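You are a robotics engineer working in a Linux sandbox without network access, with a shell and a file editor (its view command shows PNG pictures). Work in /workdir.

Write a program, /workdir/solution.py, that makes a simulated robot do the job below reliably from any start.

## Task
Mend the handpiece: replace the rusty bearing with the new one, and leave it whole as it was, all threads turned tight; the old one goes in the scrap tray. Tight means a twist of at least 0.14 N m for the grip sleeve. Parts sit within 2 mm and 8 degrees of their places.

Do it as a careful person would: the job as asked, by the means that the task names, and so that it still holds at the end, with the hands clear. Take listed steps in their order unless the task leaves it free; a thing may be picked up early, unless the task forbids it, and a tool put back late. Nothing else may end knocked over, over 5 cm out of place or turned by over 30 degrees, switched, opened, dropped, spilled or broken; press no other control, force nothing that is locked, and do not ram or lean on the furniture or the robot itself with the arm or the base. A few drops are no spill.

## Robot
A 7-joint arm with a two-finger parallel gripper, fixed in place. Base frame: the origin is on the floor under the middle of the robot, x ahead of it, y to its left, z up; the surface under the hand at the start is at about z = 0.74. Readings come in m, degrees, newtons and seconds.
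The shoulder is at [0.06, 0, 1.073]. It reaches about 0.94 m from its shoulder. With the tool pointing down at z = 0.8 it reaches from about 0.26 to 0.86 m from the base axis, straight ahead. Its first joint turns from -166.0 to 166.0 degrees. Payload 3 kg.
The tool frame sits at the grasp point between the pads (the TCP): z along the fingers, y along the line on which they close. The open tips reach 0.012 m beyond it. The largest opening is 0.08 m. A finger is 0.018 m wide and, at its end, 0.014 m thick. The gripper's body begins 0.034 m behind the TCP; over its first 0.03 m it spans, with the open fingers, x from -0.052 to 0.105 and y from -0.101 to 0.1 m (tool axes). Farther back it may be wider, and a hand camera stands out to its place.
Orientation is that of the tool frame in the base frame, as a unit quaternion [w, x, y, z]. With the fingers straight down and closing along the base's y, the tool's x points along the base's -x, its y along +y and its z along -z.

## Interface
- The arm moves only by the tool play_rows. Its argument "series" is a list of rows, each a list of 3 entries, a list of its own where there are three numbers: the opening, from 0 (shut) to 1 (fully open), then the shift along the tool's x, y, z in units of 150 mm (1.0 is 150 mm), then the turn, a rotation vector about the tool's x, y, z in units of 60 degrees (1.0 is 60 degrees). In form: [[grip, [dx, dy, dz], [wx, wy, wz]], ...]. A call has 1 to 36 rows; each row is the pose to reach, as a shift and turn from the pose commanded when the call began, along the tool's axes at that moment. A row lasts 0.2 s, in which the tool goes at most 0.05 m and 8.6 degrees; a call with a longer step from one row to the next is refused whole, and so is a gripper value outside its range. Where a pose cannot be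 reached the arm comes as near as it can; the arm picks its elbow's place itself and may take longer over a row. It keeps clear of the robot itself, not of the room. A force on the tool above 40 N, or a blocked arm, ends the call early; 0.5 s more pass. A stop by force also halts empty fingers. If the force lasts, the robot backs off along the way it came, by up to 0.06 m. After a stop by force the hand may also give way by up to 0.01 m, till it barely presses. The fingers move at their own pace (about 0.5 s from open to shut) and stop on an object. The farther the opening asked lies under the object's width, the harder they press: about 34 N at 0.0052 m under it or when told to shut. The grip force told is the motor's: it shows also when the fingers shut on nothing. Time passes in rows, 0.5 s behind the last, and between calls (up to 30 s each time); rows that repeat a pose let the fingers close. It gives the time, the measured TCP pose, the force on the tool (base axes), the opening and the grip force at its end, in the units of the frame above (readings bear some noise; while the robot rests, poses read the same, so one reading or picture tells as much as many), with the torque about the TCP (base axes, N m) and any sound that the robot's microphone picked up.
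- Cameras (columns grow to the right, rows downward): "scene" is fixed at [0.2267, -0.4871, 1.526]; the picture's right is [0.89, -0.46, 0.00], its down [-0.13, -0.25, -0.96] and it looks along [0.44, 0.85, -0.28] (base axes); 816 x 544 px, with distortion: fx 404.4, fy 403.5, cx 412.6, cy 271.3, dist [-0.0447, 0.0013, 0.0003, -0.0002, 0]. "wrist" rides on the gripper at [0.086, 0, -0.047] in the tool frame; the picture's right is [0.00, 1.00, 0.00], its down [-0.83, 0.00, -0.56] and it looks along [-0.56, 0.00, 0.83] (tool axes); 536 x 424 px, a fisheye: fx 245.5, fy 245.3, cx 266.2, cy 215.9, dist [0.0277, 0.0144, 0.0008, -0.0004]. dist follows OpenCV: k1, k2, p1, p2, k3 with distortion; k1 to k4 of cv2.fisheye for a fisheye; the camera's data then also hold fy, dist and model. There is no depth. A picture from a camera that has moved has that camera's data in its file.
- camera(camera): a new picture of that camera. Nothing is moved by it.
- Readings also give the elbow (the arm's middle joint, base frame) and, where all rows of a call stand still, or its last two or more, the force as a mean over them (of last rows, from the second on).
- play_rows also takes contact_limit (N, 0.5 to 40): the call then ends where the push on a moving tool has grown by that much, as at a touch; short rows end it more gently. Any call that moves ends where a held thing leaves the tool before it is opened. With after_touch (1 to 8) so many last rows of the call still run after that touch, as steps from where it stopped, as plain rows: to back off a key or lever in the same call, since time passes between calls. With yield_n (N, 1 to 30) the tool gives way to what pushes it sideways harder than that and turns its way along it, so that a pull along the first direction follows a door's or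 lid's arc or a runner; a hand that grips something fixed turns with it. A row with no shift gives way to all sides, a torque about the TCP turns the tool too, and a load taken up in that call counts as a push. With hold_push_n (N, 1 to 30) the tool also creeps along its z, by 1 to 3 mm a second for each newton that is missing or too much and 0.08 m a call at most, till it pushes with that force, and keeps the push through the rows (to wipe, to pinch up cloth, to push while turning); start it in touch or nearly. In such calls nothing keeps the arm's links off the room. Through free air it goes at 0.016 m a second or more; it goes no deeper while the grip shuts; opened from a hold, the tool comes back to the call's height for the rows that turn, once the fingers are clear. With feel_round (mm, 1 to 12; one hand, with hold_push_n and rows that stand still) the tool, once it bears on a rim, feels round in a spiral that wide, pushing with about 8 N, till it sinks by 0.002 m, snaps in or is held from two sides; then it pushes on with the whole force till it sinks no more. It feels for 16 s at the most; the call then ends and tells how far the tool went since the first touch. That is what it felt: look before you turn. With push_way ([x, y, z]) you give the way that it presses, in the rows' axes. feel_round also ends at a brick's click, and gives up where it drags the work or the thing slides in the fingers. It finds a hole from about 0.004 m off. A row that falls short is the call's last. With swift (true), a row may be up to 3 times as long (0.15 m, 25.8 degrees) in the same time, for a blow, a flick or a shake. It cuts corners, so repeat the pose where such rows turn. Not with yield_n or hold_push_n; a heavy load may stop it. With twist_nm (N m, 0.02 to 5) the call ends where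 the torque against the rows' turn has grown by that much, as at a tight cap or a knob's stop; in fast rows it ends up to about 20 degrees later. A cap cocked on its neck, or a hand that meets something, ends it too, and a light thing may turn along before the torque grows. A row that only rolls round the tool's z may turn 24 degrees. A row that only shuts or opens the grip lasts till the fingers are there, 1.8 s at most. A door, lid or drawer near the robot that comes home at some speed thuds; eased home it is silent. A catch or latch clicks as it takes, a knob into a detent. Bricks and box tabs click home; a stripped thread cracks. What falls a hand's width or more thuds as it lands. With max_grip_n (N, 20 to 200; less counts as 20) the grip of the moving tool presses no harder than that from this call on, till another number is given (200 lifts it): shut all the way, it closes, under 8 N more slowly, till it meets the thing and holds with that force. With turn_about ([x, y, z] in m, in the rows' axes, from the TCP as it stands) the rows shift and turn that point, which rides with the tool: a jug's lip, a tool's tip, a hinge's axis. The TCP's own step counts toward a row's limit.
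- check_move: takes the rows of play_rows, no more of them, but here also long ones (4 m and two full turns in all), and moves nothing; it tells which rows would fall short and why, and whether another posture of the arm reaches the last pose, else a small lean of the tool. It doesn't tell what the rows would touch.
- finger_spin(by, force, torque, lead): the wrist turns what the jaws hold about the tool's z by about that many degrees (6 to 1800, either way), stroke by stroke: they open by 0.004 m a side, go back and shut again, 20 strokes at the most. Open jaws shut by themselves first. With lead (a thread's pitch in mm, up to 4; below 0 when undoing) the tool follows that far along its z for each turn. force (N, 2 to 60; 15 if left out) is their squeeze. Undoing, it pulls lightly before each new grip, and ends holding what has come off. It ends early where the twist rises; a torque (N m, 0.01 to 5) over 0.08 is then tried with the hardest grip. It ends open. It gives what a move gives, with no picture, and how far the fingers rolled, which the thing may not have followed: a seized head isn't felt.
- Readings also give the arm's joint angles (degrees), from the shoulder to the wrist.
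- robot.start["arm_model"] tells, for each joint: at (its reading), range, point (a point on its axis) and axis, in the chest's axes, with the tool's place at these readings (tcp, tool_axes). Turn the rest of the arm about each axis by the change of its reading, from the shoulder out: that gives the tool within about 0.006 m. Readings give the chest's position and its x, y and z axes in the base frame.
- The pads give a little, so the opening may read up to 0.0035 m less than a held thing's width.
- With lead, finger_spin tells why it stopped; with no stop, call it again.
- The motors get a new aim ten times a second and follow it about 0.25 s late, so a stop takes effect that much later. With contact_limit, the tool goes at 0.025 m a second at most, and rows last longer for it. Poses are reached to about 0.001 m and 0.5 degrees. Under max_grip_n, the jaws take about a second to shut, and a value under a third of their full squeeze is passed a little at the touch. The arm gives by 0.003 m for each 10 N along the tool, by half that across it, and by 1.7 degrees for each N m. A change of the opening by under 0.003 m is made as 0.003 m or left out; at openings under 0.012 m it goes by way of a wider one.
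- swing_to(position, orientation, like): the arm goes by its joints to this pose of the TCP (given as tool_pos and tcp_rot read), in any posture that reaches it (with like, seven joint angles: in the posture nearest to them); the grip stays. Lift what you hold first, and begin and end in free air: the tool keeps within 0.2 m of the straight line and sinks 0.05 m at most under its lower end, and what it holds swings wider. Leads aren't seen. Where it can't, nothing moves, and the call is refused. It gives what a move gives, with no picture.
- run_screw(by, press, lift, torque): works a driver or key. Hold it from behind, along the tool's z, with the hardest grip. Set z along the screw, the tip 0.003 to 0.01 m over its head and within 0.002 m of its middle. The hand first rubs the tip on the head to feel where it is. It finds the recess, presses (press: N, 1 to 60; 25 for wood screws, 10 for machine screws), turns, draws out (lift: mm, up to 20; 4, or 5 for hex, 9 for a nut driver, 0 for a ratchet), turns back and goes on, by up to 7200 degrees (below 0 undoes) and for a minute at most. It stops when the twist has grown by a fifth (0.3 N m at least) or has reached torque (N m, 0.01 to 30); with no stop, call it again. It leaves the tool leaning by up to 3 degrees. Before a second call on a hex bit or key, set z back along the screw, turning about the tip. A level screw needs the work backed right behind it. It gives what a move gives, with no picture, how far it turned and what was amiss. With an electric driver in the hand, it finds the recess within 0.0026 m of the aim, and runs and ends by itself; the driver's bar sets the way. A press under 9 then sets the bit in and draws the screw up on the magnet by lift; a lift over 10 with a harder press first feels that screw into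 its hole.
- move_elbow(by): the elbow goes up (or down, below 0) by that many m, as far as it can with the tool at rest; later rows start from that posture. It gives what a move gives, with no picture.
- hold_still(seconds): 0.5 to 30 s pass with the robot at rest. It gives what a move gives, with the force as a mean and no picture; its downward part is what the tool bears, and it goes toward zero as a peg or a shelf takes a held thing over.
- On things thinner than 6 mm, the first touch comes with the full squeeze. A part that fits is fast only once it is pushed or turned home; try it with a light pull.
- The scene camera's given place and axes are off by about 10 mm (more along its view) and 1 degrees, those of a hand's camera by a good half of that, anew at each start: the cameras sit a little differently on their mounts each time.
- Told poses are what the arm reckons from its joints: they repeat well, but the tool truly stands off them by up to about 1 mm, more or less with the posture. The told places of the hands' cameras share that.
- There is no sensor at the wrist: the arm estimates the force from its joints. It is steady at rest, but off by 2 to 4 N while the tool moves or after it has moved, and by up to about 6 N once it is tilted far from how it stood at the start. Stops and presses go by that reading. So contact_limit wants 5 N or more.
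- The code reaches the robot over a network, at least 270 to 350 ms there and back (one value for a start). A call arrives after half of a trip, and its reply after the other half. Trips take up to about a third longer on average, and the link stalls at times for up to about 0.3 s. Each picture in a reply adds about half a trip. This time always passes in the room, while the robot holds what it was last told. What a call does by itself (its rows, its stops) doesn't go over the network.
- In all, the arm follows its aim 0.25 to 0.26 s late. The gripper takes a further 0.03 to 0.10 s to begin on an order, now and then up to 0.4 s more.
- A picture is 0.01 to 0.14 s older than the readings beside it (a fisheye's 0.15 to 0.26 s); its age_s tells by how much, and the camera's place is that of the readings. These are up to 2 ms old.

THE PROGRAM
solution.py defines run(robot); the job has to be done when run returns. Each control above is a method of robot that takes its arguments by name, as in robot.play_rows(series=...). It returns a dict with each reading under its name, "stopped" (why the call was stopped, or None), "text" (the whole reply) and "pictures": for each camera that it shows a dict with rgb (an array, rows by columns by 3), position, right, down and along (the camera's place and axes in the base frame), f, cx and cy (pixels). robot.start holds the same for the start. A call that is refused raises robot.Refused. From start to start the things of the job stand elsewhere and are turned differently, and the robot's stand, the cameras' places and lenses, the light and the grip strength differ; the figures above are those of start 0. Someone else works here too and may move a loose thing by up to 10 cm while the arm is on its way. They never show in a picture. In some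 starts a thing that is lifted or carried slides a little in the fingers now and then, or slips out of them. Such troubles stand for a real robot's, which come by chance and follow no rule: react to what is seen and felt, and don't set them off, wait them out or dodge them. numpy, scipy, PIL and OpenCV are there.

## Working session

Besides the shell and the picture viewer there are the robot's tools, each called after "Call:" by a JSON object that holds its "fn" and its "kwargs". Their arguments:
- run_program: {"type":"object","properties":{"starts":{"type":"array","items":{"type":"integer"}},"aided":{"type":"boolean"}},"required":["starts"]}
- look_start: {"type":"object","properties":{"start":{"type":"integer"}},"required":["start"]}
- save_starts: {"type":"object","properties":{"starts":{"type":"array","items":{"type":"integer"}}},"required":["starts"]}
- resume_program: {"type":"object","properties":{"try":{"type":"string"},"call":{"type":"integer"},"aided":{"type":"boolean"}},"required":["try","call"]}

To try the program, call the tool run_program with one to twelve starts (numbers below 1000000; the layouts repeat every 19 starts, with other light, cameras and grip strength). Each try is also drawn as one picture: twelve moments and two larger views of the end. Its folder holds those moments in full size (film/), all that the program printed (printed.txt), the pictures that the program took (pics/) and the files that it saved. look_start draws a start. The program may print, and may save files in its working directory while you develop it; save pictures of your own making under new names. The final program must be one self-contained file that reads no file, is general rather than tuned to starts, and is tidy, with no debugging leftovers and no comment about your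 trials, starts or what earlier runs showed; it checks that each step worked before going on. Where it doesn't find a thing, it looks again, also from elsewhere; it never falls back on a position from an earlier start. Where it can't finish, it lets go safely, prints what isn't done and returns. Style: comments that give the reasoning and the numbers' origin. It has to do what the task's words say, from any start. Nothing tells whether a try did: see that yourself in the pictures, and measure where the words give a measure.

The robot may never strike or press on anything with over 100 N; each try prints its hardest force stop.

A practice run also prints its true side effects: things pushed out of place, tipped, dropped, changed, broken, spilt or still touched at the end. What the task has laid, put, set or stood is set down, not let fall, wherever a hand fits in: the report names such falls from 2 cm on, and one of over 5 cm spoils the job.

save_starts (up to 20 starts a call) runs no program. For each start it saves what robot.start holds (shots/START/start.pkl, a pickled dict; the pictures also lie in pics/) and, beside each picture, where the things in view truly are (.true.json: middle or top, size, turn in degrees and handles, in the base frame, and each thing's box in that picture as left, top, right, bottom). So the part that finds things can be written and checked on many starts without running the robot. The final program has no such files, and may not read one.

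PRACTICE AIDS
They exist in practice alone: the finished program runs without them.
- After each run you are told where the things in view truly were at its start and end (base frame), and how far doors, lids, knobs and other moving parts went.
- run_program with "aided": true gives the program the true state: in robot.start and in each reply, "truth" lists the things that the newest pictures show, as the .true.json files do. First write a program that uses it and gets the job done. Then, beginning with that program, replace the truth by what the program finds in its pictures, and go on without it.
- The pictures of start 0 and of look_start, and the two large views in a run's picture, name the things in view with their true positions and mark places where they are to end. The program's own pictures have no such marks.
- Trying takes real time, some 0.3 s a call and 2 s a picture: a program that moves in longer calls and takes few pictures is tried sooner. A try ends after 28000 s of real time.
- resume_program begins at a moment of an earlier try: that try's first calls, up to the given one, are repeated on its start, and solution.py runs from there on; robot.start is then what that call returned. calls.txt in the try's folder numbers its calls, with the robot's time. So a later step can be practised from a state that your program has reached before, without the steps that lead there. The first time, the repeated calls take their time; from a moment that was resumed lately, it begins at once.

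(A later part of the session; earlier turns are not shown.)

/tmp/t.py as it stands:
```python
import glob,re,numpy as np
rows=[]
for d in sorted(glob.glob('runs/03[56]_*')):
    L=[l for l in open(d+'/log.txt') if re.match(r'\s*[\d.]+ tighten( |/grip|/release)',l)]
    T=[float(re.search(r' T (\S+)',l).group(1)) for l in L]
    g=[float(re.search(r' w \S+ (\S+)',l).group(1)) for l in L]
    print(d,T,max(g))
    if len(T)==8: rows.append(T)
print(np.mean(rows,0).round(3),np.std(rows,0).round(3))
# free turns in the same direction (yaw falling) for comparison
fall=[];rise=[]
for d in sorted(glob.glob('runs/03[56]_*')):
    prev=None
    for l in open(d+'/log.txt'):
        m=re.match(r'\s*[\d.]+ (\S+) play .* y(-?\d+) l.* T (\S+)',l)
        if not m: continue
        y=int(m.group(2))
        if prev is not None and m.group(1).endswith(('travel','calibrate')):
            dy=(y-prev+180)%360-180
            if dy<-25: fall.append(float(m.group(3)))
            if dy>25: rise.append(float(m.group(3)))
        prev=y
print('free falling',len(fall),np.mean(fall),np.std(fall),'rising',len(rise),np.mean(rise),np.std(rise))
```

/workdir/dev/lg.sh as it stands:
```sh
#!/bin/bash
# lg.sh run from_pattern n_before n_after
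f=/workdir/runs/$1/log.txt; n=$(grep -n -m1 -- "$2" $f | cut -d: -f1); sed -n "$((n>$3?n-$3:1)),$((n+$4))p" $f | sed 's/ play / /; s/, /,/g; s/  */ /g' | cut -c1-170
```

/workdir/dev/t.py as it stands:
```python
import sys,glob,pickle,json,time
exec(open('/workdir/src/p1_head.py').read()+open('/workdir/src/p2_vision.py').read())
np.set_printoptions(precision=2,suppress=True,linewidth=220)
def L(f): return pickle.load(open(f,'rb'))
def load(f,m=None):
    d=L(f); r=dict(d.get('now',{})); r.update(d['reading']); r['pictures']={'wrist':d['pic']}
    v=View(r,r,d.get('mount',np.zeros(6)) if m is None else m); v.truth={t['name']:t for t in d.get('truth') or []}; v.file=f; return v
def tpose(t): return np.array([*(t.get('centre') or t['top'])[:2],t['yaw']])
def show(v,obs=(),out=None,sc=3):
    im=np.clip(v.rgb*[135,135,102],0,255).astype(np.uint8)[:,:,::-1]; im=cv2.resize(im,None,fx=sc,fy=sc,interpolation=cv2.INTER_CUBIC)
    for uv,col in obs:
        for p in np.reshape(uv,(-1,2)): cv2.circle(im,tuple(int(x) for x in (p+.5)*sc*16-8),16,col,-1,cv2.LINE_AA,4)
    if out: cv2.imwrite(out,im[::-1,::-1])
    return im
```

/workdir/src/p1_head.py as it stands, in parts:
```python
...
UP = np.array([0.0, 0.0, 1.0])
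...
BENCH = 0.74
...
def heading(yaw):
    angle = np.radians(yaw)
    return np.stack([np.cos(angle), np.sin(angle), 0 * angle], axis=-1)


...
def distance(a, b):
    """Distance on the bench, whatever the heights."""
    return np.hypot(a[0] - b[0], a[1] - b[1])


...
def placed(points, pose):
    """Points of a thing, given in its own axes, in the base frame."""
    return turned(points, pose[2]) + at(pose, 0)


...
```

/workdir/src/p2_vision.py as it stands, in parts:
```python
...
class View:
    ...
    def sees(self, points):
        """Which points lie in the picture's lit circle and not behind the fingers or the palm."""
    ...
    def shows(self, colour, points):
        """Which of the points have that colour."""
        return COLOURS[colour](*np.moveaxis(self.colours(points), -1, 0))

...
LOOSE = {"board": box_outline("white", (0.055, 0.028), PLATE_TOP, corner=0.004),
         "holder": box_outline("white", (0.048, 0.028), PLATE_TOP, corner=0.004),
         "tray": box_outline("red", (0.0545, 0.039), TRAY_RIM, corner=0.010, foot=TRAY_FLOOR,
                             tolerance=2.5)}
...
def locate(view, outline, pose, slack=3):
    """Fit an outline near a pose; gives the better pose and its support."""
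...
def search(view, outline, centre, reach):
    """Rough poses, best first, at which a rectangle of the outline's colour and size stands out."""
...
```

Call:
{"fn": "run_program", "kwargs": {"starts": [0,1,2,3,4,5,6,7,9,10,13,15], "aided": true}}

```text
start 0: the program ran to its end; ended at 445 s after 172 calls; force stops 0; side effects: none; picture: runs/039_start0/film.png
truly, at the start (base frame, m): new bearing middle [0.417, 0.454, 0.765], turned -42.0 degrees; grip sleeve middle [0.359, 0.571, 0.853], turned -45.0 degrees; rubber polisher middle [0.359, 0.571, 0.892], turned -45.0 degrees; scrap tray top [0.52, 0.527, 0.744], turned -49.0 degrees; parts board middle [0.246, 0.684, 0.754], turned -45.0 degrees; bearing holder middle [0.435, 0.438, 0.753], turned -42.0 degrees
truly, at the end (base frame, m): grip sleeve middle [0.359, 0.571, 0.853], turned 138.0 degrees; rubber polisher middle [0.359, 0.572, 0.892], turned -45.0 degrees; rusty bearing middle [0.519, 0.528, 0.747], turned -45.0 degrees; scrap tray top [0.521, 0.528, 0.744], turned -49.0 degrees; leaflet middle [0.539, 0.733, 0.873], turned -45.0 degrees; bearing holder middle [0.435, 0.44, 0.753], turned -43.0 degrees; parts board middle [0.246, 0.685, 0.754], turned -45.0 degrees; scrap tray middle [0.521, 0.528, 0.751], turned -49.0 degrees
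fake board [-0.082 -0.05  -2.475]
 (late)
fake board [-2.1000e-02 -1.2000e-02  2.6989e+01]
fake tray [-1.9000e-02 -2.0000e-02  2.3556e+01]
 (late)
fake tray [ 1.0000e-03 -3.3000e-02 -1.3907e+01]
fake holder [-3.0000e-02  1.0000e-03  1.8412e+01]
fake board [0.092 0.02  1.716]
 (late)
fake board [ -0.047   0.031 -29.77 ]
fake board [ 0.051  0.007 -1.496]
The handpiece is mended.

start 1: the program ran to its end; ended at 576 s after 219 calls; force stops 0; side effects: none; picture: runs/039_start1/film.png
truly, at the start (base frame, m): new bearing middle [0.541, 0.376, 0.765], turned -38.0 degrees; grip sleeve middle [0.43, 0.501, 0.853], turned -45.0 degrees; rubber polisher middle [0.43, 0.501, 0.892], turned -45.0 degrees; scrap tray top [0.634, 0.432, 0.744], turned -43.0 degrees; parts board middle [0.317, 0.614, 0.754], turned -45.0 degrees
truly, at the end (base frame, m): grip sleeve middle [0.43, 0.501, 0.853], turned 149.0 degrees; rubber polisher middle [0.43, 0.501, 0.892], turned -46.0 degrees; rusty bearing middle [0.633, 0.431, 0.747], turned -46.0 degrees; scrap tray top [0.634, 0.432, 0.744], turned -43.0 degrees; parts board middle [0.318, 0.615, 0.754], turned -47.0 degrees; leaflet middle [0.602, 0.688, 0.873], turned -44.0 degrees; bearing holder middle [0.56, 0.362, 0.753], turned -38.0 degrees; scrap tray middle [0.634, 0.432, 0.751], turned -43.0 degrees
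fake board [-0.082 -0.05  -2.475]
 (late)
fake board [-2.1000e-02 -1.2000e-02  2.6989e+01]
fake tray [ 0.008 -0.019 -1.159]
 (late)
grip sleeve: the grip sleeve slipped out of the fingers
fake board [ 0.051  0.007 -1.496]
fake tray [ 4.0000e-03 -2.2000e-02  1.2794e+01]
fake holder [ -0.018  -0.071 -16.812]
 (late)
fake board [2.300e-02 7.000e-03 1.841e+01]
The handpiece is mended.

start 2: the program ran to its end; ended at 472 s after 192 calls; force stops 0; side effects: none; picture: runs/039_start2/film.png
truly, at the start (base frame, m): new bearing middle [0.76, -0.107, 0.765], turned -85.0 degrees; grip sleeve middle [0.808, 0.05, 0.853], turned -90.0 degrees; rubber polisher middle [0.808, 0.05, 0.892], turned -90.0 degrees; scrap tray top [0.91, -0.041, 0.744], turned -94.0 degrees
truly, at the end (base frame, m): grip sleeve middle [0.808, 0.05, 0.853], turned 90.0 degrees; rubber polisher middle [0.808, 0.05, 0.892], turned -90.0 degrees; rusty bearing middle [0.904, -0.041, 0.747], turned 81.0 degrees; scrap tray top [0.91, -0.041, 0.744], turned -94.0 degrees; scrap tray middle [0.91, -0.041, 0.751], turned -94.0 degrees; parts board middle [0.808, 0.209, 0.754], turned -90.0 degrees; bearing holder middle [0.762, -0.131, 0.753], turned -85.0 degrees; leaflet middle [1.114, -0.007, 0.873], turned -83.0 degrees
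fake board [-0.082 -0.05  -2.475]
 (late)
fake board [-2.1000e-02 -1.2000e-02  2.6989e+01]
fake tray [-0.073 -0.029 26.784]
 (late)
fake tray [-0.07  -0.039 21.401]
fake holder [-8.400e-02  2.000e-02  2.518e+01]
 (late)
fake board [-0.037 -0.029  4.378]
 (late)
fake board [ -0.034   0.088 -27.265]
The handpiece is mended.

start 3: the program ran to its end; ended at 462 s after 172 calls; force stops 0; side effects: none; picture: runs/039_start3/film.png
truly, at the start (base frame, m): new bearing middle [0.468, 0.454, 0.765], turned -19.0 degrees; grip sleeve middle [0.395, 0.607, 0.853], turned -45.0 degrees; rubber polisher middle [0.395, 0.607, 0.892], turned -45.0 degrees; scrap tray top [0.591, 0.547, 0.744], turned -55.0 degrees; parts board middle [0.281, 0.72, 0.754], turned -45.0 degrees
truly, at the end (base frame, m): grip sleeve middle [0.395, 0.607, 0.853], turned -163.0 degrees; rubber polisher middle [0.394, 0.607, 0.892], turned -45.0 degrees; rusty bearing middle [0.593, 0.547, 0.747], turned -5.0 degrees; scrap tray top [0.592, 0.547, 0.744], turned -55.0 degrees; leaflet middle [0.437, 0.81, 0.873], turned -41.0 degrees; parts board middle [0.282, 0.719, 0.754], turned -45.0 degrees; bearing holder middle [0.491, 0.446, 0.753], turned -19.0 degrees; scrap tray middle [0.592, 0.547, 0.751], turned -55.0 degrees
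fake board [-0.082 -0.05  -2.475]
 (late)
fake board [-2.1000e-02 -1.2000e-02  2.6989e+01]
 (late)
fake tray [-8.3000e-02 -1.3000e-02  2.3626e+01]
fake holder [ 0.025 -0.034 15.363]
fake board [-0.017  0.042  1.787]
 (late)
fake board [ -0.02    0.025 -18.835]
fake board [-0.018 -0.029  3.998]
The handpiece is mended.

start 4: the program ran to its end; ended at 1074 s after 461 calls; force stops 0; side effects: none; picture: runs/039_start4/film.png
truly, at the start (base frame, m): new bearing middle [0.485, 0.548, 0.765], turned -40.0 degrees; grip sleeve middle [0.395, 0.677, 0.853], turned -45.0 degrees; rubber polisher middle [0.395, 0.677, 0.892], turned -45.0 degrees; scrap tray top [0.543, 0.665, 0.744], turned 32.0 degrees
truly, at the end (base frame, m): new bearing middle [0.485, 0.548, 0.765], turned -40.0 degrees; grip sleeve middle [0.345, 0.759, 0.753], turned 126.0 degrees; rubber polisher middle [0.301, 0.771, 0.768], turned 5.0 degrees; rusty bearing middle [0.395, 0.677, 0.861], turned -45.0 degrees; scrap tray top [0.543, 0.665, 0.744], turned 32.0 degrees; parts board middle [0.281, 0.791, 0.754], turned -45.0 degrees; scrap tray middle [0.543, 0.665, 0.751], turned 32.0 degrees; leaflet middle [0.655, 0.866, 0.873], turned -43.0 degrees
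fake board [-0.082 -0.05  -2.475]
 (late)
fake board [ -0.024  -0.09  -16.009]
grip sleeve: the grip sleeve slipped out of the fingers
fake board [-1.9000e-02 -2.0000e-02  2.3556e+01]
 (late)
grip sleeve: stopped in row 2: the held thing left the tool; the commanded pose is now the measured one
fake board [-3.6000e-02 -2.1000e-02  2.8896e+01]
fake tray [ 0.025 -0.052 20.   ]
grip sleeve: the hand cannot get at it
fake board [-0.046 -0.082 -5.682]
grip sleeve: the hand cannot get at it
fake board [-1.8000e-02 -3.5000e-02 -2.5515e+01]
fake holder [ 0.039 -0.075 23.975]
 (late)
grip sleeve: the hand cannot get at it
fake board [-3.0000e-02 -2.3000e-02 -2.4386e+01]
 (late)
grip sleeve: the hand cannot get at it
fake board [-0.008 -0.039  2.363]
fake holder [ -0.089  -0.031 -21.156]
grip sleeve: the hand cannot get at it
grip sleeve: the hand cannot get at it
grip sleeve: the hand cannot get at it
grip sleeve: the hand cannot get at it
grip sleeve: the hand cannot get at it
grip sleeve: the hand cannot get at it
grip sleeve: the hand cannot get at it
Could not take off the grip sleeve: the grip sleeve could not be moved.
Not done: take off the grip sleeve; scrap the rusty bearing; fit the new bearing; put on the grip sleeve; tighten the grip sleeve; put in the polisher; press the polisher home.

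start 5: the program ran to its end; ended at 473 s after 176 calls; force stops 0; side effects: none; picture: runs/039_start5/film.png
truly, at the start (base frame, m): new bearing middle [0.513, 0.483, 0.765], turned -31.0 degrees; grip sleeve middle [0.359, 0.571, 0.853], turned -45.0 degrees; rubber polisher middle [0.359, 0.571, 0.892], turned -45.0 degrees; scrap tray top [0.381, 0.4, 0.744], turned -146.0 degrees
truly, at the end (base frame, m): grip sleeve middle [0.359, 0.571, 0.853], turned 137.0 degrees; rubber polisher middle [0.359, 0.572, 0.892], turned -45.0 degrees; rusty bearing middle [0.382, 0.4, 0.747], turned 35.0 degrees; scrap tray top [0.381, 0.4, 0.744], turned -146.0 degrees; leaflet middle [0.409, 0.786, 0.873], turned -48.0 degrees; parts board middle [0.247, 0.683, 0.754], turned -45.0 degrees; scrap tray middle [0.381, 0.4, 0.751], turned -146.0 degrees; bearing holder middle [0.533, 0.471, 0.753], turned -30.0 degrees
fake board [-0.082 -0.05  -2.475]
 (late)
fake board [-2.1000e-02 -1.2000e-02  2.6989e+01]
fake tray [5.5000e-02 7.0000e-03 2.8452e+01]
 (late)
fake tray [-0.037 -0.03  -1.147]
fake board [-0.056  0.058 24.441]
 (late)
fake holder [-4.0000e-03 -9.0000e-02  2.8738e+01]
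fake board [ -0.039   0.03  -24.373]
fake holder [-4.9000e-02  8.0000e-03 -2.6323e+01]
 (late)
The handpiece is mended.

start 6: the program ran to its end; ended at 450 s after 179 calls; force stops 0; side effects: none; picture: runs/039_start6/film.png
truly, at the start (base frame, m): grip sleeve middle [0.501, 0.571, 0.853], turned -45.0 degrees; rubber polisher middle [0.501, 0.571, 0.892], turned -45.0 degrees; scrap tray top [0.406, 0.474, 0.744], turned -129.0 degrees
truly, at the end (base frame, m): grip sleeve middle [0.501, 0.571, 0.854], turned 133.0 degrees; rubber polisher middle [0.501, 0.571, 0.892], turned -45.0 degrees; rusty bearing middle [0.406, 0.475, 0.747], turned -135.0 degrees; scrap tray top [0.407, 0.474, 0.744], turned -129.0 degrees; scrap tray middle [0.407, 0.474, 0.751], turned -129.0 degrees; parts board middle [0.387, 0.685, 0.754], turned -45.0 degrees; bearing holder middle [0.665, 0.484, 0.753], turned -44.0 degrees; leaflet middle [0.767, 0.755, 0.873], turned -57.0 degrees
fake board [-0.082 -0.05  -2.475]
 (late)
fake board [-2.1000e-02 -1.2000e-02  2.6989e+01]
fake tray [-0.029  0.04   6.523]
 (late)
fake tray [-2.0000e-03  2.2000e-02  1.5698e+01]
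 (late)
fake holder [ 0.012  0.02  -4.653]
fake board [ 1.4000e-02 -1.4000e-02  1.4575e+01]
 (late)
The handpiece is mended.

start 7: the program ran to its end; ended at 570 s after 215 calls; force stops 0; side effects: none; picture: runs/039_start7/film.png
truly, at the start (base frame, m): new bearing middle [0.51, -0.037, 0.765], turned -62.0 degrees; grip sleeve middle [0.608, 0.0, 0.853], turned -90.0 degrees; rubber polisher middle [0.608, 0.0, 0.892], turned -90.0 degrees; scrap tray top [0.635, -0.171, 0.744], turned -87.0 degrees; bearing holder middle [0.521, -0.059, 0.753], turned -62.0 degrees; scrap tray middle [0.635, -0.171, 0.751], turned -87.0 degrees
truly, at the end (base frame, m): grip sleeve middle [0.608, 0.0, 0.853], turned -174.0 degrees; rubber polisher middle [0.608, 0.0, 0.892], turned -90.0 degrees; rusty bearing middle [0.635, -0.17, 0.747], turned -110.0 degrees; scrap tray top [0.635, -0.171, 0.744], turned -87.0 degrees; bearing holder middle [0.521, -0.059, 0.753], turned -62.0 degrees; parts board middle [0.608, 0.16, 0.754], turned -90.0 degrees; leaflet middle [0.857, -0.085, 0.873], turned -87.0 degrees; scrap tray middle [0.635, -0.171, 0.751], turned -87.0 degrees
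fake board [-0.082 -0.05  -2.475]
 (late)
fake board [-2.1000e-02 -1.2000e-02  2.6989e+01]
fake tray [5.5000e-02 7.0000e-03 2.8452e+01]
grip sleeve: the grip sleeve slipped out of the fingers
fake board [-0.037 -0.03  -1.147]
fake holder [-0.056  0.058 24.441]
 (late)
fake tray [ 0.012  0.02  -4.653]
fake board [ 8.000e-03  7.600e-02 -8.328e+00]
 (late)
fake holder [ -0.045  -0.033 -16.419]
fake board [ 0.055 -0.044 -7.501]
fake board [0.011 0.022 0.005]
The handpiece is mended.

start 9: the program ran to its end; ended at 435 s after 168 calls; force stops 0; side effects: none; picture: runs/039_start9/film.png
truly, at the start (base frame, m): new bearing middle [0.559, 0.43, 0.765], turned -68.0 degrees; grip sleeve middle [0.465, 0.536, 0.853], turned -45.0 degrees; rubber polisher middle [0.465, 0.536, 0.892], turned -45.0 degrees; scrap tray top [0.66, 0.462, 0.744], turned -45.0 degrees
truly, at the end (base frame, m): grip sleeve middle [0.465, 0.536, 0.854], turned 142.0 degrees; rubber polisher middle [0.465, 0.536, 0.892], turned -45.0 degrees; rusty bearing middle [0.66, 0.461, 0.747], turned -45.0 degrees; scrap tray top [0.66, 0.462, 0.744], turned -45.0 degrees; parts board middle [0.352, 0.649, 0.754], turned -45.0 degrees; bearing holder middle [0.568, 0.408, 0.753], turned -68.0 degrees; scrap tray middle [0.66, 0.462, 0.751], turned -45.0 degrees; leaflet middle [0.647, 0.777, 0.873], turned -60.0 degrees
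fake board [-0.082 -0.05  -2.475]
 (late)
fake board [-2.1000e-02 -1.2000e-02  2.6989e+01]
fake tray [ -0.039   0.03  -24.373]
 (late)
fake tray [ 1.0000e-03 -3.3000e-02 -1.3907e+01]
fake holder [-3.0000e-02  1.0000e-03  1.8412e+01]
fake board [0.092 0.02  1.716]
 (late)
fake board [ -0.047   0.031 -29.77 ]
fake board [ 0.051  0.007 -1.496]
The handpiece is mended.

start 10: the program ran to its end; ended at 444 s after 167 calls; force stops 0; side effects: none; picture: runs/039_start10/film.png
truly, at the start (base frame, m): new bearing middle [0.534, 0.521, 0.765], turned -39.0 degrees; grip sleeve middle [0.465, 0.607, 0.853], turned -45.0 degrees; rubber polisher middle [0.465, 0.607, 0.892], turned -45.0 degrees; scrap tray top [0.642, 0.556, 0.744], turned -40.0 degrees
truly, at the end (base frame, m): grip sleeve middle [0.465, 0.607, 0.853], turned 135.0 degrees; rubber polisher middle [0.465, 0.607, 0.892], turned -45.0 degrees; rusty bearing middle [0.639, 0.554, 0.747], turned -25.0 degrees; scrap tray top [0.642, 0.556, 0.744], turned -40.0 degrees; bearing holder middle [0.552, 0.506, 0.753], turned -39.0 degrees; parts board middle [0.352, 0.719, 0.754], turned -46.0 degrees; scrap tray middle [0.642, 0.556, 0.751], turned -40.0 degrees; leaflet middle [0.69, 0.793, 0.873], turned -33.0 degrees
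fake board [-0.082 -0.05  -2.475]
 (late)
fake board [-2.1000e-02 -1.2000e-02  2.6989e+01]
fake tray [ 0.008 -0.019 -1.159]
 (late)
fake tray [ 0.043 -0.074 -5.729]
 (late)
fake holder [ 4.0000e-03 -2.2000e-02  1.2794e+01]
The handpiece is mended.

start 13: the program ran to its end; ended at 557 s after 222 calls; force stops 0; side effects: none; picture: runs/039_start13/film.png
truly, at the start (base frame, m): new bearing middle [0.562, -0.079, 0.765], turned -74.0 degrees; grip sleeve middle [0.608, 0.0, 0.853], turned -90.0 degrees; rubber polisher middle [0.608, 0.0, 0.892], turned -90.0 degrees; scrap tray top [0.705, -0.028, 0.744], turned -105.0 degrees
truly, at the end (base frame, m): grip sleeve middle [0.608, 0.0, 0.853], turned -88.0 degrees; rubber polisher middle [0.608, 0.0, 0.892], turned -90.0 degrees; rusty bearing middle [0.709, -0.029, 0.747], turned 48.0 degrees; scrap tray top [0.706, -0.028, 0.744], turned -105.0 degrees; scrap tray middle [0.706, -0.028, 0.751], turned -105.0 degrees; bearing holder middle [0.569, -0.102, 0.753], turned -74.0 degrees; parts board middle [0.608, 0.16, 0.754], turned -90.0 degrees; leaflet middle [0.926, -0.051, 0.873], turned -94.0 degrees
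fake board [-0.082 -0.05  -2.475]
 (late)
fake board [-2.1000e-02 -1.2000e-02  2.6989e+01]
fake tray [5.5000e-02 7.0000e-03 2.8452e+01]
 (late)
fake tray [-2.0000e-03  2.2000e-02  1.5698e+01]
 (late)
fake holder [-4.0000e-03 -9.0000e-02  2.8738e+01]
new bearing: the new bearing slipped out of the fingers
fake board [ -0.039   0.03  -24.373]
fake holder [ -0.045  -0.033 -16.419]
 (late)
fake board [-1.9000e-02 -2.0000e-02  2.3556e+01]
 (late)
The handpiece is mended.

start 15: the program ran to its end; ended at 494 s after 199 calls; force stops 0; side effects: none; picture: runs/039_start15/film.png
truly, at the start (base frame, m): new bearing middle [0.452, 0.451, 0.765], turned -30.0 degrees; grip sleeve middle [0.465, 0.536, 0.853], turned -45.0 degrees; rubber polisher middle [0.465, 0.536, 0.892], turned -45.0 degrees; scrap tray top [0.589, 0.556, 0.744], turned -57.0 degrees
truly, at the end (base frame, m): grip sleeve middle [0.465, 0.536, 0.854], turned 140.0 degrees; rubber polisher middle [0.465, 0.536, 0.892], turned -45.0 degrees; rusty bearing middle [0.588, 0.558, 0.747], turned -45.0 degrees; scrap tray top [0.589, 0.556, 0.744], turned -57.0 degrees; bearing holder middle [0.473, 0.44, 0.753], turned -30.0 degrees; scrap tray middle [0.589, 0.556, 0.751], turned -57.0 degrees; parts board middle [0.352, 0.649, 0.754], turned -45.0 degrees; leaflet middle [0.749, 0.723, 0.873], turned -39.0 degrees
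fake board [-0.082 -0.05  -2.475]
 (late)
fake board [-2.1000e-02 -1.2000e-02  2.6989e+01]
fake tray [-0.029  0.04   6.523]
 (late)
fake tray [-2.0000e-03  2.2000e-02  1.5698e+01]
 (late)
fake holder [-4.0000e-03 -9.0000e-02  2.8738e+01]
fake board [ -0.039   0.03  -24.373]
fake holder [ 0.087 -0.036 -8.569]
 (late)
polisher: it is not on the board
fake board [ 0.01   0.067 -3.694]
 (late)
The handpiece is mended.
```

```bash
cd /workdir; for s in 1 4 7 13; do echo "=== $s"; dev/lg.sh 039_start$s "let_go" 22 1; done
```

```text
=== 1
 144.8 take_off/unscrew/around_sleeve [0.4303,0.5003,0.8597] y-85 l0 F [0.0,-1.3,-0.2] T 0.05 w 0.0432 0.0 J3 49 8 
 162.7 take_off/unscrew/spin fing [0.4304,0.5015,0.865] y-85 l0 F [1.2,-1.4,-2.2] T -0.03 w 0.0252 36.0 J3 51 it has come off its thread and is still held ['fingers rolle
 163.9 take_off/unscrew/try_grip [0.4303,0.5016,0.8649] y-85 l0 F [1.3,-1.4,-2.2] T -0.05 w 0.0252 35.6 J3 51 
 165.8 take/take_off/unscrew [0.4303,0.5012,0.873] y-85 l0 F [0.4,0.1,-1.2] T -0.13 w 0.0252 36.2 J3 51 8 
 168.2 bring/take/take_off [0.4301,0.501,0.9255] y-85 l0 F [-0.2,-0.8,-0.6] T -0.07 w 0.0252 35.6 J3 56 
 169.5 bring/park/look_from_above [0.4298,0.5007,0.9397] y-85 l0 F [0.8,0.6,-1.0] T -0.11 w 0.0252 35.6 J3 58 
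 pic 015_bring-park-look_from_above [('grip s',[0.43,0.5,0.936],0)]
 FAKE board [2.963000e-01 6.022000e-01 3.419516e+02] [ 0.3173 0.614 314.9631]
 FAKE tray [ 0.6418 0.4136 135.7245] [ 0.6338 0.4323 136.884 ]
 > stance grip sleeve [0.2716 0.6102 0.7815] [2.000e-01 2.498e+01 1.000e-02]
 174.7 _ap2/approach/travel [0.3407,0.5621,0.9402] y-225 l0 F [0.2,-0.6,-0.9] T 0.02 w 0.0252 36.4 J3 35 
 178.5 _ap2/approach/travel [0.2711,0.6103,0.9402] y26 l0 F [1.3,-1.7,1.4] T -0.03 w 0.0252 36.1 J3 18 
 pic 016_park-_ap2-approach [('grip s',[0.271,0.61,0.937],0)]
 > track tray False [ 0.6418 0.4136 135.7245] [ 0.6329 0.4325 136.5041] 0.78
 > identify ['tray'] [ 0.6329 0.4325 136.5416]
 > stance grip sleeve [0.2716 0.6102 0.7815] [2.000e-01 2.498e+01 1.000e-02]
 180.8 _ap2/approach/travel [0.2709,0.6092,0.9401] y25 l0 F [1.0,-0.6,0.2] T -0.04 w 0.0252 36.3 J3 18 
 pic 017_park-_ap2-approach [('grip s',[0.272,0.61,0.937],0)]
 > track board False [2.963000e-01 6.022000e-01 3.419516e+02] [3.042000e-01 6.009000e-01 3.413661e+02] 0.07
 > identify ['board'] [ 0.4388 0.7804 45.855 ]
 > stance grip sleeve [0.4207 0.7618 0.7815] [7.471e+01 4.498e+01 1.000e-02]
 183.4 _ap2/approach/travel [0.2465,0.5571,0.9402] y25 l0 F [0.7,-0.3,-0.7] T 0.0 w 0.0 26.1 J3 20 row 3: the held thing left the tool; the commanded pose is n ['heard: t
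 184.6 bring/let_go [0.2464,0.5571,0.9401] y25 l0 F [0.6,-0.3,-0.7] T 0.0 w 0.03 0.1 J3 20 
 > stance grip sleeve [0.4301 0.5009 0.8595] [ 0. 44.98 0. ]
=== 4
 75.2 take/take_off/unscrew [0.3935,0.679,0.8855] y45 l0 F [2.4,2.0,1.5] T -0.2 w 0.0424 0.0 J3 20 
 77.6 take_off/unscrew/around_sleeve [0.3933,0.6789,0.8566] y45 l0 F [-0.1,0.9,-1.1] T 0.0 w 0.0424 0.1 J3 20 8 
 149.8 take_off/unscrew/spin fing [0.3935,0.6784,0.8597] y-85 l1 F [0.0,0.4,-0.5] T -0.26 w 0.0408 0.1 J3 43 ['fingers rolled: -950.0']
 151.2 take_off/unscrew/around_sleeve [0.3936,0.6784,0.8597] y-85 l0 F [0.3,-0.3,-0.1] T -0.23 w 0.0408 0.0 J3 43 8 
 169.0 take_off/unscrew/spin fing [0.3938,0.6792,0.8649] y-86 l0 F [-1.1,0.2,-1.5] T -0.3 w 0.0257 40.9 J3 43 it has come off its thread and is still held ['fingers rolle
 170.3 take_off/unscrew/try_grip [0.3937,0.6793,0.8645] y-86 l0 F [-1.6,0.2,-1.1] T -0.28 w 0.0257 41.4 J3 43 
 172.2 take/take_off/unscrew [0.3939,0.6795,0.8723] y-86 l0 F [-0.7,0.2,-0.4] T -0.24 w 0.0257 41.2 J3 43 8 
 174.4 bring/take/take_off [0.3935,0.6794,0.8599] y-86 l0 F [-0.6,0.0,0.5] T -0.05 w 0.0257 40.7 J3 42 6 row 6: touch; the commanded pose now lies on the row's line,
 176.0 take/take_off/release [0.3938,0.6784,0.8597] y-86 l0 F [-0.1,-0.4,0.3] T -0.03 w 0.0416 0.0 J3 42 
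 > stance grip sleeve [0.3935 0.6784 0.8595] [ 2. 45.02 16. ]
 178.0 take_off/over_home/travel [0.3936,0.6785,0.9401] y-86 l0 F [-1.4,0.4,-1.8] T -0.29 w 0.0416 0.1 J3 45 
 182.5 take_off/over_home/travel [0.3938,0.6784,0.9396] y-228 l10 F [0.2,1.2,-2.4] T -0.24 w 0.0416 0.0 J3 28 
 185.9 take_off/over_home/travel [0.3927,0.6784,0.9402] y45 l16 F [-0.7,-0.9,-1.6] T -0.2 w 0.0416 0.1 J3 4 
 187.8 bring/take/take_off [0.3934,0.6786,0.8747] y45 l16 F [-0.3,-0.1,-1.0] T 0.07 w 0.0416 0.1 J3 3 
 189.7 take/take_off/close_on [0.3937,0.6783,0.8591] y45 l16 F [1.0,-0.2,-0.4] T 0.05 w 0.0416 0.1 J3 3 8 
 191.7 close_on/grip/try_grip [0.3939,0.678,0.8593] y45 l16 F [0.9,-0.5,-0.4] T 0.06 w 0.0259 40.4 J3 3 
 194.6 bring/take/take_off [0.3935,0.6781,0.925] y45 l16 F [1.3,0.3,-1.5] T -0.18 w 0.0259 40.7 J3 4 
 195.9 bring/park/look_from_above [0.393,0.6781,0.939] y45 l16 F [-0.1,0.1,-1.6] T -0.04 w 0.0259 40.8 J3 4 
 pic 015_bring-park-look_from_above [('grip s',[0.394,0.678,0.937],0)]
 FAKE board [2.566000e-01 7.020000e-01 2.990488e+02] [2.807000e-01 7.923000e-01 3.150582e+02]
 > stance grip sleeve [0.244 0.7247 0.7815] [ 2.3 75.02 16. ]
 198.9 _ap2/approach/travel [0.2433,0.7241,0.9405] y75 l16 F [0.5,0.2,-2.6] T -0.1 w 0.0 32.0 J3 15 row 7: the held thing left the tool; the commanded pose is n ['heard: 
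 200.2 bring/let_go [0.2436,0.724,0.9404] y75 l16 F [0.7,-0.2,-2.5] T -0.09 w 0.03 0.2 J3 15 
 > stance grip sleeve [0.3935 0.6784 0.8595] [ 0. 45.02 0. ]
=== 7
 59.3 bring/park [0.6077,0.1315,0.8458] y-40 l0 F [-1.9,0.8,-0.9] T 0.03 w 0.0343 0.0 J3 -4 
 pic 013_bring-park 
 > is_seated ['polisher'] True
 > shared_lean ['grip sleeve'] 0
 > stance grip sleeve [ 0.6074 -0. 0.8595] [ 0. -0.12 0. ]
 62.5 take_off/over_home/travel [0.6078,0.1321,0.9401] y-40 l0 F [0.5,-0.5,-0.8] T -0.1 w 0.0343 0.1 J3 -4 
 64.8 take_off/over_home/travel [0.6078,-0.0006,0.94] y-0 l0 F [-0.2,1.3,0.0] T -0.07 w 0.0425 0.0 J3 -5 
 pic 014_bring-take-take_off 
 67.0 take/take_off/unscrew [0.6075,-0.0006,0.8862] y-0 l0 F [-0.5,0.7,-0.7] T 0.08 w 0.0425 0.0 J3 -5 
 69.2 take_off/unscrew/around_sleeve [0.607,-0.0,0.8562] y-0 l0 F [0.3,0.5,0.3] T 0.06 w 0.0425 0.1 J3 -5 8 
 140.3 take_off/unscrew/spin fing [0.6078,-0.0002,0.8597] y-130 l0 F [-0.1,0.8,-1.2] T -0.1 w 0.0406 0.1 J3 43 ['fingers rolled: -950.0']
 141.5 take_off/unscrew/around_sleeve [0.6079,-0.0003,0.8596] y-130 l0 F [-0.4,0.6,-1.5] T -0.09 w 0.0406 0.1 J3 43 8 
 159.2 take_off/unscrew/spin fing [0.6079,-0.0002,0.8645] y-130 l0 F [0.4,0.4,-0.5] T 0.0 w 0.0257 37.1 J3 44 it has come off its thread and is still held ['fingers rolle
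 160.5 take_off/unscrew/try_grip [0.6079,-0.0002,0.8645] y-130 l0 F [0.4,0.5,-0.5] T -0.01 w 0.0257 36.9 J3 44 
 162.5 take/take_off/unscrew [0.608,-0.0003,0.8728] y-130 l0 F [-0.7,0.5,-1.0] T 0.04 w 0.0257 37.2 J3 47 8 
 164.9 bring/take/take_off [0.6071,-0.0001,0.926] y-130 l0 F [-0.7,0.1,-1.6] T -0.1 w 0.0257 37.0 J3 63 
 166.2 bring/park/look_from_above [0.6071,-0.0001,0.9405] y-130 l0 F [0.1,-0.3,-1.3] T -0.07 w 0.0257 37.0 J3 67 
 pic 015_bring-park-look_from_above [('grip s',[0.607,0.0,0.937],0)]
 FAKE board [5.864000e-01 1.481000e-01 2.969084e+02] [6.074000e-01 1.599000e-01 2.699198e+02]
 FAKE tray [ 0.6885 -0.1628 121.4117] [ 0.6331 -0.1701 92.9601]
 > stance grip sleeve [0.5746 0.1713 0.7815] [ 0.2 -20.12 0. ]
 171.3 _ap2/approach/travel [0.5889,0.0969,0.9405] y89 l0 F [0.0,-1.0,-0.7] T -0.22 w 0.0 23.9 J3 47 row 18: the held thing left the tool; the commanded pose is ['heard: 
 173.1 bring/let_go [0.589,0.0968,0.9404] y89 l0 F [0.2,-1.1,-0.8] T -0.22 w 0.03 0.0 J3 47 
 > stance grip sleeve [ 0.6074 -0. 0.8595] [ 0. -0.12 0. ]
=== 13
 > shared_lean ['new bearing'] 0
 FAKE holder [ 5.661000e-01 -1.915000e-01 3.150546e+02] [ 5.701000e-01 -1.017000e-01 2.863167e+02]
 > stance new bearing [ 0.5491 -0.1745 0.766 ] [0. 0.09 0. ]
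 259.7 _ap2/approach/travel [0.5723,-0.1538,0.9398] y23 l0 F [0.3,0.8,1.1] T -0.08 w 0.0331 0.0 J3 15 
 261.3 _ap2/approach/travel [0.5497,-0.1754,0.9402] y0 l0 F [3.1,-0.4,0.0] T -0.1 w 0.0331 0.0 J3 12 
 pic 029_pick_up-_ap2-approach 
 > track holder False [ 5.661000e-01 -1.915000e-01 3.150546e+02] [ 5.661000e-01 -1.915000e-01 3.150546e+02] 0.0
 > identify ['holder'] [ 0.5693 -0.1019 106.2122]
 > stance new bearing [ 0.5626 -0.0788 0.766 ] [ 0.54 50.09 0. ]
 264.8 _ap2/approach/travel [0.5626,-0.0793,0.9403] y51 l0 F [0.2,0.7,1.6] T -0.21 w 0.0331 0.1 J3 19 
 pic 030_pick_up-_ap2-approach 
 267.5 pick_up/_ap2/approach [0.5634,-0.0794,0.8108] y50 l0 F [1.1,0.0,-0.5] T -0.11 w 0.0331 0.0 J3 16 
 pic 031_pick_up-_ap2-approach 
 > is_seated ['new bearing'] True
 270.9 take/pick_up/close_on [0.5628,-0.079,0.766] y50 l0 F [0.0,0.1,0.4] T -0.08 w 0.0331 0.0 J3 12 8 
 272.3 close_on/grip/try_grip [0.5628,-0.0791,0.7661] y50 l0 F [0.1,0.3,0.6] T -0.05 w 0.0151 41.5 J3 12 
 274.2 bring/take/pick_up [0.563,-0.0792,0.7775] y50 l0 F [0.0,1.7,0.3] T -0.28 w 0.0151 41.6 J3 13 
 pic 032_bring-take-pick_up [('new be',[0.563,-0.08,0.777],3)]
 276.8 bring/take/pick_up [0.5627,-0.0789,0.8112] y50 l0 F [-0.1,0.2,-0.2] T -0.17 w 0.0151 42.4 J3 16 
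 > stance new bearing [6.085e-01 5.000e-04 8.620e-01] [0. 0.09 0. ]
 279.1 fit/over_home/travel [0.5623,-0.078,0.9397] y50 l0 F [2.0,0.1,1.1] T -0.13 w 0.0151 42.3 J3 22 
 280.6 fit/over_home/travel [0.586,-0.0385,0.9396] y24 l0 F [0.3,1.0,1.2] T -0.11 w 0.0 32.5 J3 21 row 4: the held thing left the tool; the commanded pose is n ['heard: t
 281.9 bring/let_go [0.586,-0.0384,0.9396] y24 l0 F [0.6,1.1,1.3] T -0.16 w 0.0299 0.1 J3 21 
 > stance new bearing [6.085e-01 5.000e-04 8.620e-01] [0. 0.09 0. ]
```

```bash
cd /workdir; for s in 0 1 2 3 5 6 7 9 10 13 15; do echo "=== $s"; grep -E "tighten/twist" runs/039_start$s/log.txt | cut -c1-190; done; dev/lg.sh 039_start15 "is_seated ..polisher.. False" 16 14
```

```text
=== 0
 399.6 tighten/twist play [0.3599, 0.572, 0.8575] y62 l0 F [0.6, 0.9, 2.3] T -0.17 w 0.0251 34.1 J3 7  row 3: the torque grew by the amount asked; the commanded po 
=== 1
 531.3 tighten/twist play [0.4303, 0.5007, 0.8582] y42 l0 F [0.5, -0.9, 0.9] T -0.06 w 0.0252 35.7 J3 -8  row 13: the torque grew by the amount asked; the commanded p 
=== 2
 430.2 tighten/twist play [0.8089, 0.0505, 0.8573] y14 l0 F [-0.6, -1.3, 2.7] T -0.02 w 0.0251 39.9 J3 3  row 4: the torque grew by the amount asked; the commanded po 
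=== 3
 417.4 tighten/twist play [0.3952, 0.6071, 0.8577] y61 l0 F [-1.6, 1.3, 0.1] T -0.1 w 0.0253 35.8 J3 9  row 3: the torque grew by the amount asked; the commanded po 
=== 5
 420.8 tighten/twist play [0.3578, 0.5717, 0.8573] y30 l0 F [2.7, 2.4, 1.3] T -0.09 w 0.0254 32.4 J3 2  row 19: the torque grew by the amount asked; the commanded p 
=== 6
 411.5 tighten/twist play [0.5002, 0.5722, 0.8575] y58 l0 F [-0.2, -1.3, -1.5] T -0.16 w 0.0252 34.8 J3 15  row 5: the torque grew by the amount asked; the commanded po 
=== 7
 528.0 tighten/twist play [0.6077, 0.0001, 0.8576] y12 l0 F [-1.0, 0.7, 0.5] T -0.11 w 0.0257 37.0 J3 -13  row 5: the torque grew by the amount asked; the commanded po 
=== 9
 392.9 tighten/twist play [0.4648, 0.5359, 0.8575] y63 l0 F [-0.5, -2.4, 2.1] T 0.01 w 0.0253 33.2 J3 9  row 3: the torque grew by the amount asked; the commanded po 
=== 10
 402.3 tighten/twist play [0.4653, 0.6067, 0.8574] y60 l0 F [1.1, -0.2, 0.1] T -0.03 w 0.0253 31.3 J3 15  row 4: the torque grew by the amount asked; the commanded po 
=== 13
 508.6 tighten/twist play [0.6087, 0.0003, 0.8578] y14 l0 F [1.2, 0.4, -0.1] T -0.17 w 0.0252 41.7 J3 -12  row 5: the torque grew by the amount asked; the commanded po 
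=== 15
 404.0 tighten/twist play [0.4655, 0.5355, 0.8574] y60 l0 F [-0.2, 0.2, 1.7] T 0.03 w 0.0253 30.1 J3 8  row 4: the torque grew by the amount asked; the commanded po 
 > stance polisher [0.3235 0.6521 0.7812] [ 0.1 55.12 0. ]
 415.9 _ap2/approach/travel [0.3236,0.6513,0.9401] y55 l0 F [0.0,-1.0,0.9] T -0.05 w 0.0343 0.1 J3 12 
 417.1 _ap2/approach/travel [0.3236,0.6512,0.9398] y56 l0 F [0.0,-1.0,0.9] T -0.05 w 0.0343 0.1 J3 12 
 pic 042_pick_up-_ap2-approach 
 > track board False [ 0.3137 0.6783 290.6499] [ 0.3137 0.6783 290.6499] 0.0
 > identify ['board'] [ 0.479 0.4361 149.9107]
 > stance polisher [0.5032 0.4221 0.7812] [ 0.7 -24.88 0. ]
 421.2 _ap2/approach/travel [0.5044,0.4224,0.9395] y-24 l0 F [-2.1,-0.7,1.4] T 0.09 w 0.0343 0.0 J3 -5 
 pic 043_pick_up-_ap2-approach 
 > track holder False [ 0.5596 0.4031 321.368 ] [ 0.5596 0.4031 321.368 ] 0.0
 > identify ['holder'] [ 0.4733 0.4392 150.0028]
 > stance polisher [0.5037 0.4217 0.7812] [ 2.37 -24.88 0. ]
 423.4 _ap2/approach/travel [0.5044,0.4223,0.9394] y-24 l0 F [-2.1,-0.7,1.3] T 0.09 w 0.0343 0.0 J3 -5 
 pic 044_pick_up-_ap2-approach 
 426.1 pick_up/_ap2/approach [0.5042,0.4218,0.8264] y-24 l0 F [-1.2,1.8,1.1] T 0.02 w 0.0343 0.0 J3 -6 
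 pic 045_pick_up-_ap2-approach 
 > is_seated ['polisher'] False
 > is_seated ['polisher'] False
 427.9 bring/let_go [0.5043,0.4218,0.8265] y-24 l0 F [-1.1,1.8,1.2] T 0.02 w 0.0343 0.1 J3 -6 
 > stance polisher [0.4655 0.5356 0.9052] [ 0. 45.12 0. ]
 430.1 whereabouts/over_home/travel [0.5053,0.4212,0.9401] y-24 l0 F [-0.5,-0.7,0.9] T 0.18 w 0.0343 0.1 J3 -7 
 433.0 whereabouts/over_home/travel [0.4657,0.5361,0.9396] y45 l0 F [-2.1,-0.4,3.1] T 0.15 w 0.0343 0.0 J3 7 
 pic 046_bring-whereabouts 
 > is_home ['polisher'] False
 FAKE board [ 0.3626 0.7159 311.329 ] [ 0.3525 0.6486 315.0227]
 > stance polisher [0.3811 0.6949 0.7812] [ 0.3 75.12 0. ]
 436.1 _ap2/approach/travel [0.3797,0.694,0.9398] y75 l0 F [-1.1,-0.5,-0.6] T 0.11 w 0.0343 0.1 J3 13 
 pic 047_whereabouts-_ap2-approach 
 > track tray True [ 0.589 0.5555 122.9226] [ 0.591 0.5574 123.387 ] 0.78
 438.6 whereabouts/_ap2/approach [0.3804,0.6943,0.8259] y75 l0 F [-1.9,0.0,1.6] T 0.17 w 0.0343 0.1 J3 12 
 pic 048_whereabouts-_ap2-approach 
```

```bash
cd /workdir; cat dev/v.py; cat dev/rs.sh; dev/rs.sh 039_start4 | head -70
```

```text
# v.py cols scale x0,y0,x1,y1 run:k,k,k ...   -> /tmp/m.png (rotated so that ahead is up)
exec(open('/workdir/dev/t.py').read())
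cols,sc=int(sys.argv[1]),float(sys.argv[2]); x0,y0,x1,y1=map(int,sys.argv[3].split(','))
ims=[]
for a in sys.argv[4:]:
    r,ks=a.split(':')
    for k in ks.split(','):
        v=load(glob.glob(f'/workdir/runs/{r}/{int(k):03d}_*.pkl')[0]); im=show(v,sc=1)[::-1,::-1][y0:y1,x0:x1]
        im=cv2.resize(np.ascontiguousarray(im),None,fx=sc,fy=sc,interpolation=cv2.INTER_CUBIC); cv2.putText(im,r[4:]+':'+k,(3,14),0,0.5,(0,255,255),1); ims.append(im)
while len(ims)%cols: ims.append(ims[0]*0)
cv2.imwrite('/tmp/m.png',np.vstack([np.hstack(ims[i:i+cols]) for i in range(0,len(ims),cols)]))
#!/bin/bash
# short account of the rescues of a run
cd /workdir; grep -E "fit_part|truth|> inspect|grip/try_grip.*w 0.0 |seize/_drop.*touch|left the tool|free_spot" runs/$1/log.txt | sed -E "s/array//g; s/_dropping_go//; s/'//g; s/ F \[.*\] T [-0-9.]+//; s/; the commanded.*//; s/ +/ /g" | awk '!(/fit_part/ && match($0,/\(0\.[0-9]+/) && substr($0,RSTART+1,RLENGTH-1)+0<0.15)' | cut -c1-130
 198.9 _ap2/approach/travel play [0.2433, 0.7241, 0.9405] y75 l16 w 0.0 32.0 J3 15 row 7: the held thing left the tool
 295.8 seize/grip/try_grip play [0.3313, 0.7211, 0.7609] y-31 l0 w 0.0 31.6 J3 -1 row 2: the held thing left the tool
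```

```bash
cd /workdir; python3 dev/v.py 2 1.3 0,0,536,424 039_start1:17 039_start15:42 039_start15:45 039_start1:16
```

```text
(no output)
```

View /tmp/m.png

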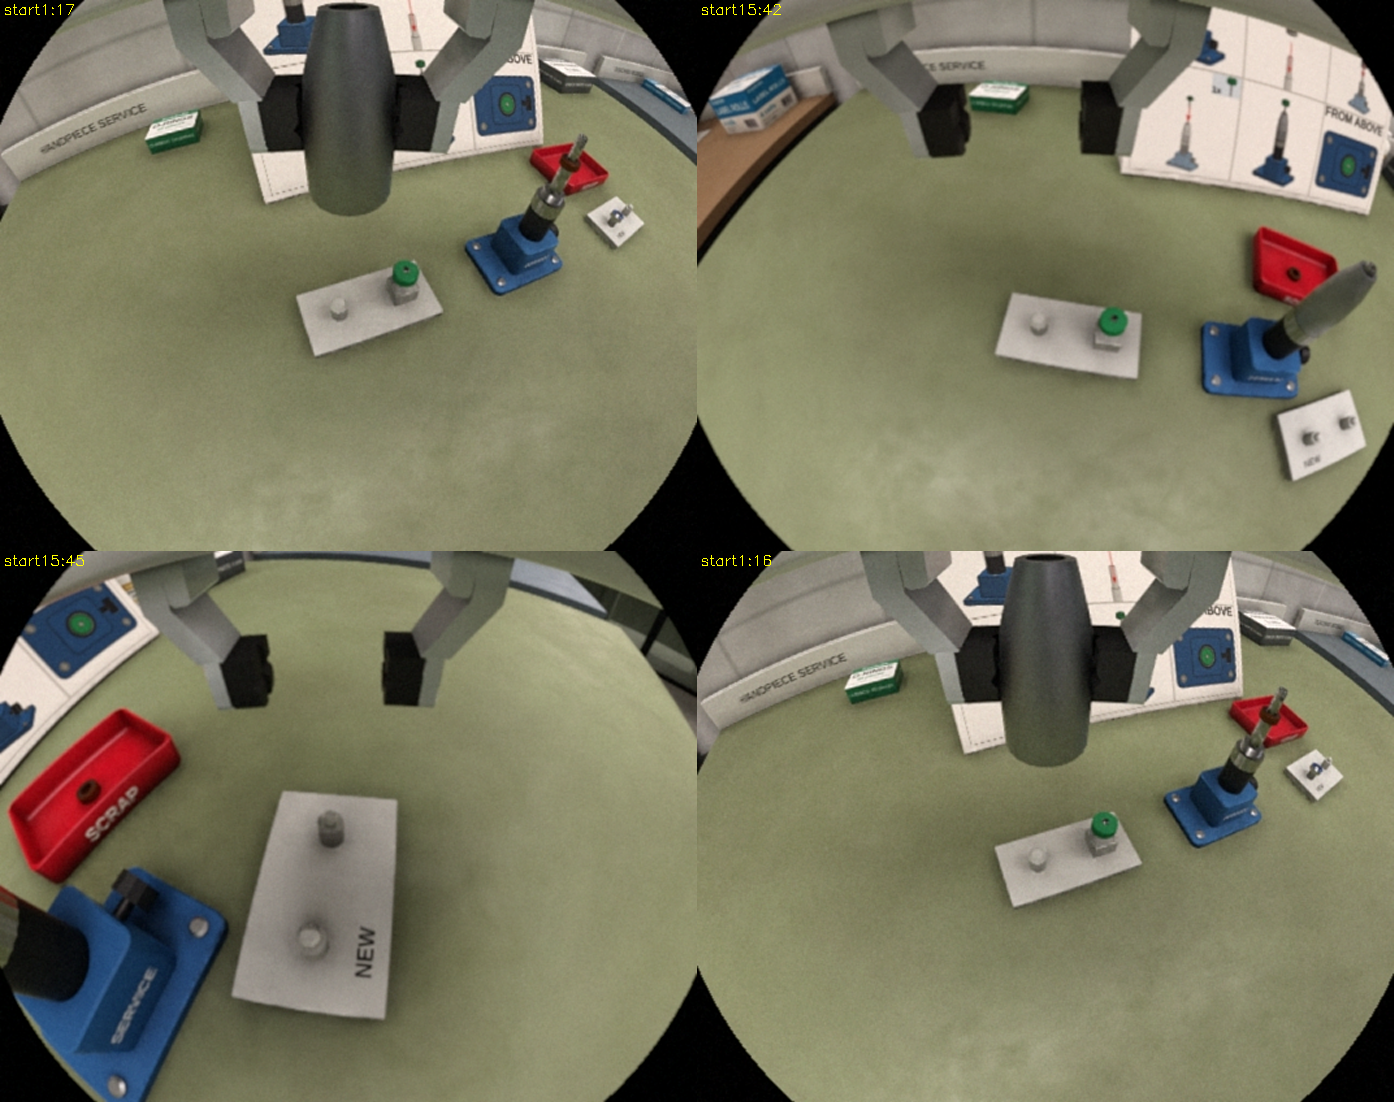

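```bash
cd /workdir; cat dev/t.py; cat > /tmp/a.py <<'EOF'
exec(open('/workdir/dev/t.py').read())
for r,k in (('039_start1',17),('039_start15',42)):
    f=glob.glob(f'/workdir/runs/{r}/{k:03d}_*.pkl')[0]; v=load(f); d=pickle.load(open(f,'rb'))
    known=d['poses']['board']; print(r,known,[(t['name'],t['centre'],t['yaw']) for t in d['truth'] if 'board' in t['name']])
    for rough in search(v,LOOSE['board'],known,0.2):
        pose,share=locate(v,LOOSE['board'],rough,5); print(np.round(rough,3),np.round(pose,4),round(share,2),round(locate(v,LOOSE['holder'],pose,0)[1],2))
EOF
python3 /tmp/a.py
```

```text
import sys,glob,pickle,json,time
exec(open('/workdir/src/p1_head.py').read()+open('/workdir/src/p2_vision.py').read())
np.set_printoptions(precision=2,suppress=True,linewidth=220)
def L(f): return pickle.load(open(f,'rb'))
def load(f,m=None):
    d=L(f); r=dict(d.get('now',{})); r.update(d['reading']); r['pictures']={'wrist':d['pic']}
    v=View(r,r,d.get('mount',np.zeros(6)) if m is None else m); v.truth={t['name']:t for t in d.get('truth') or []}; v.file=f; return v
def tpose(t): return np.array([*(t.get('centre') or t['top'])[:2],t['yaw']])
def show(v,obs=(),out=None,sc=3):
    im=np.clip(v.rgb*[135,135,102],0,255).astype(np.uint8)[:,:,::-1]; im=cv2.resize(im,None,fx=sc,fy=sc,interpolation=cv2.INTER_CUBIC)
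    for uv,col in obs:
        for p in np.reshape(uv,(-1,2)): cv2.circle(im,tuple(int(x) for x in (p+.5)*sc*16-8),16,col,-1,cv2.LINE_AA,4)
    if out: cv2.imwrite(out,im[::-1,::-1])
    return im
039_start1 [  0.3    0.6  341.95] [('parts board', [0.317, 0.614, 0.754], -45.0)]
[ 0.44  0.78 45.  ] [ 0.44  0.78 45.85] 0.69 0.0
[  0.32   0.61 135.  ] [  0.32   0.61 134.82] 0.91 0.54
[ 0.53  0.35 95.  ] [  0.54   0.35 105.57] 0.11 0.21
[ 0.55  0.4  55.  ] [ 0.56  0.4  52.34] 0.37 0.35
[  0.28   0.65 135.  ] [  0.29   0.64 134.83] 0.21 0.14
039_start15 [  0.31   0.68 290.65] [('parts board', [0.352, 0.649, 0.754], -45.0)]
[  0.48   0.44 150.  ] [  0.48   0.44 149.91] 0.67 0.14
[  0.35   0.65 135.  ] [  0.35   0.65 134.95] 0.94 0.0
[  0.44   0.46 150.  ] [  0.44   0.46 150.03] 0.18 0.07
[  0.32   0.68 135.  ] [  0.32   0.68 135.02] 0.21 0.07
[  0.57   0.75 135.  ] [  0.56   0.74 128.89] 0.17 0.0
```

```bash
cd /workdir; nproc; cat > dev/e10.py <<'EOF'
exec(open('/workdir/dev/t.py').read())
from multiprocessing import Pool
cv2.setNumThreads(1)
def ring(outline,pose):
    return placed(outline.points*[1,1,0]+0.012*outline.normals+BENCH*UP,pose)
def one(run):
    fs=sorted(glob.glob(run+'/*.pkl')); ref=L(fs[6]); out=[]
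    for k,f in enumerate(fs):
        if k>5 and not any(w in f for w in('approach','pick_up','revisit','lookouts')): continue
        v=load(f,ref['mount'])
        for name,o in LOOSE.items():
            true=ref['poses'][name]
            vis=v.sees(placed(o.points,true)).mean()
            cands=[]
            for rough in search(v,o,ref['home'],0.4):
                pose,share=locate(v,o,rough,5)
                rival={"board": "holder", "holder": "board"}.get(name)
                rs=locate(v,LOOSE[rival],pose,0)[1] if rival else 0
                rb=max(locate(v,LOOSE[rival],pose+s*0.007*heading(pose[2]),0)[1] for s in(-1,0,1)) if rival else 0
                p=ring(o,pose); seen=v.sees(p)
                cands.append((distance(pose,true),share,rs,rb,(v.shows('bench',p)&seen).sum()/max(seen.sum(),1),v.sees(placed(o.points,pose)).mean(),distance(v.eye,pose),*pose))
            tp,ts=locate(v,o,true)
            out.append((f,name,vis,ts,cands))
    return out
if __name__=='__main__':
    runs=sorted(glob.glob('/workdir/runs/03[569]_*'))
    with Pool() as p: R=sum(p.map(one,runs,1),[])
    pickle.dump(R,open('/tmp/ident.pkl','wb')); print(len(R))
EOF
time python3 dev/e10.py
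```

```text
2
Still running in the background as job /tmp/bash_jobs.1000/530ed0bb3a77 (pid 9691).
```

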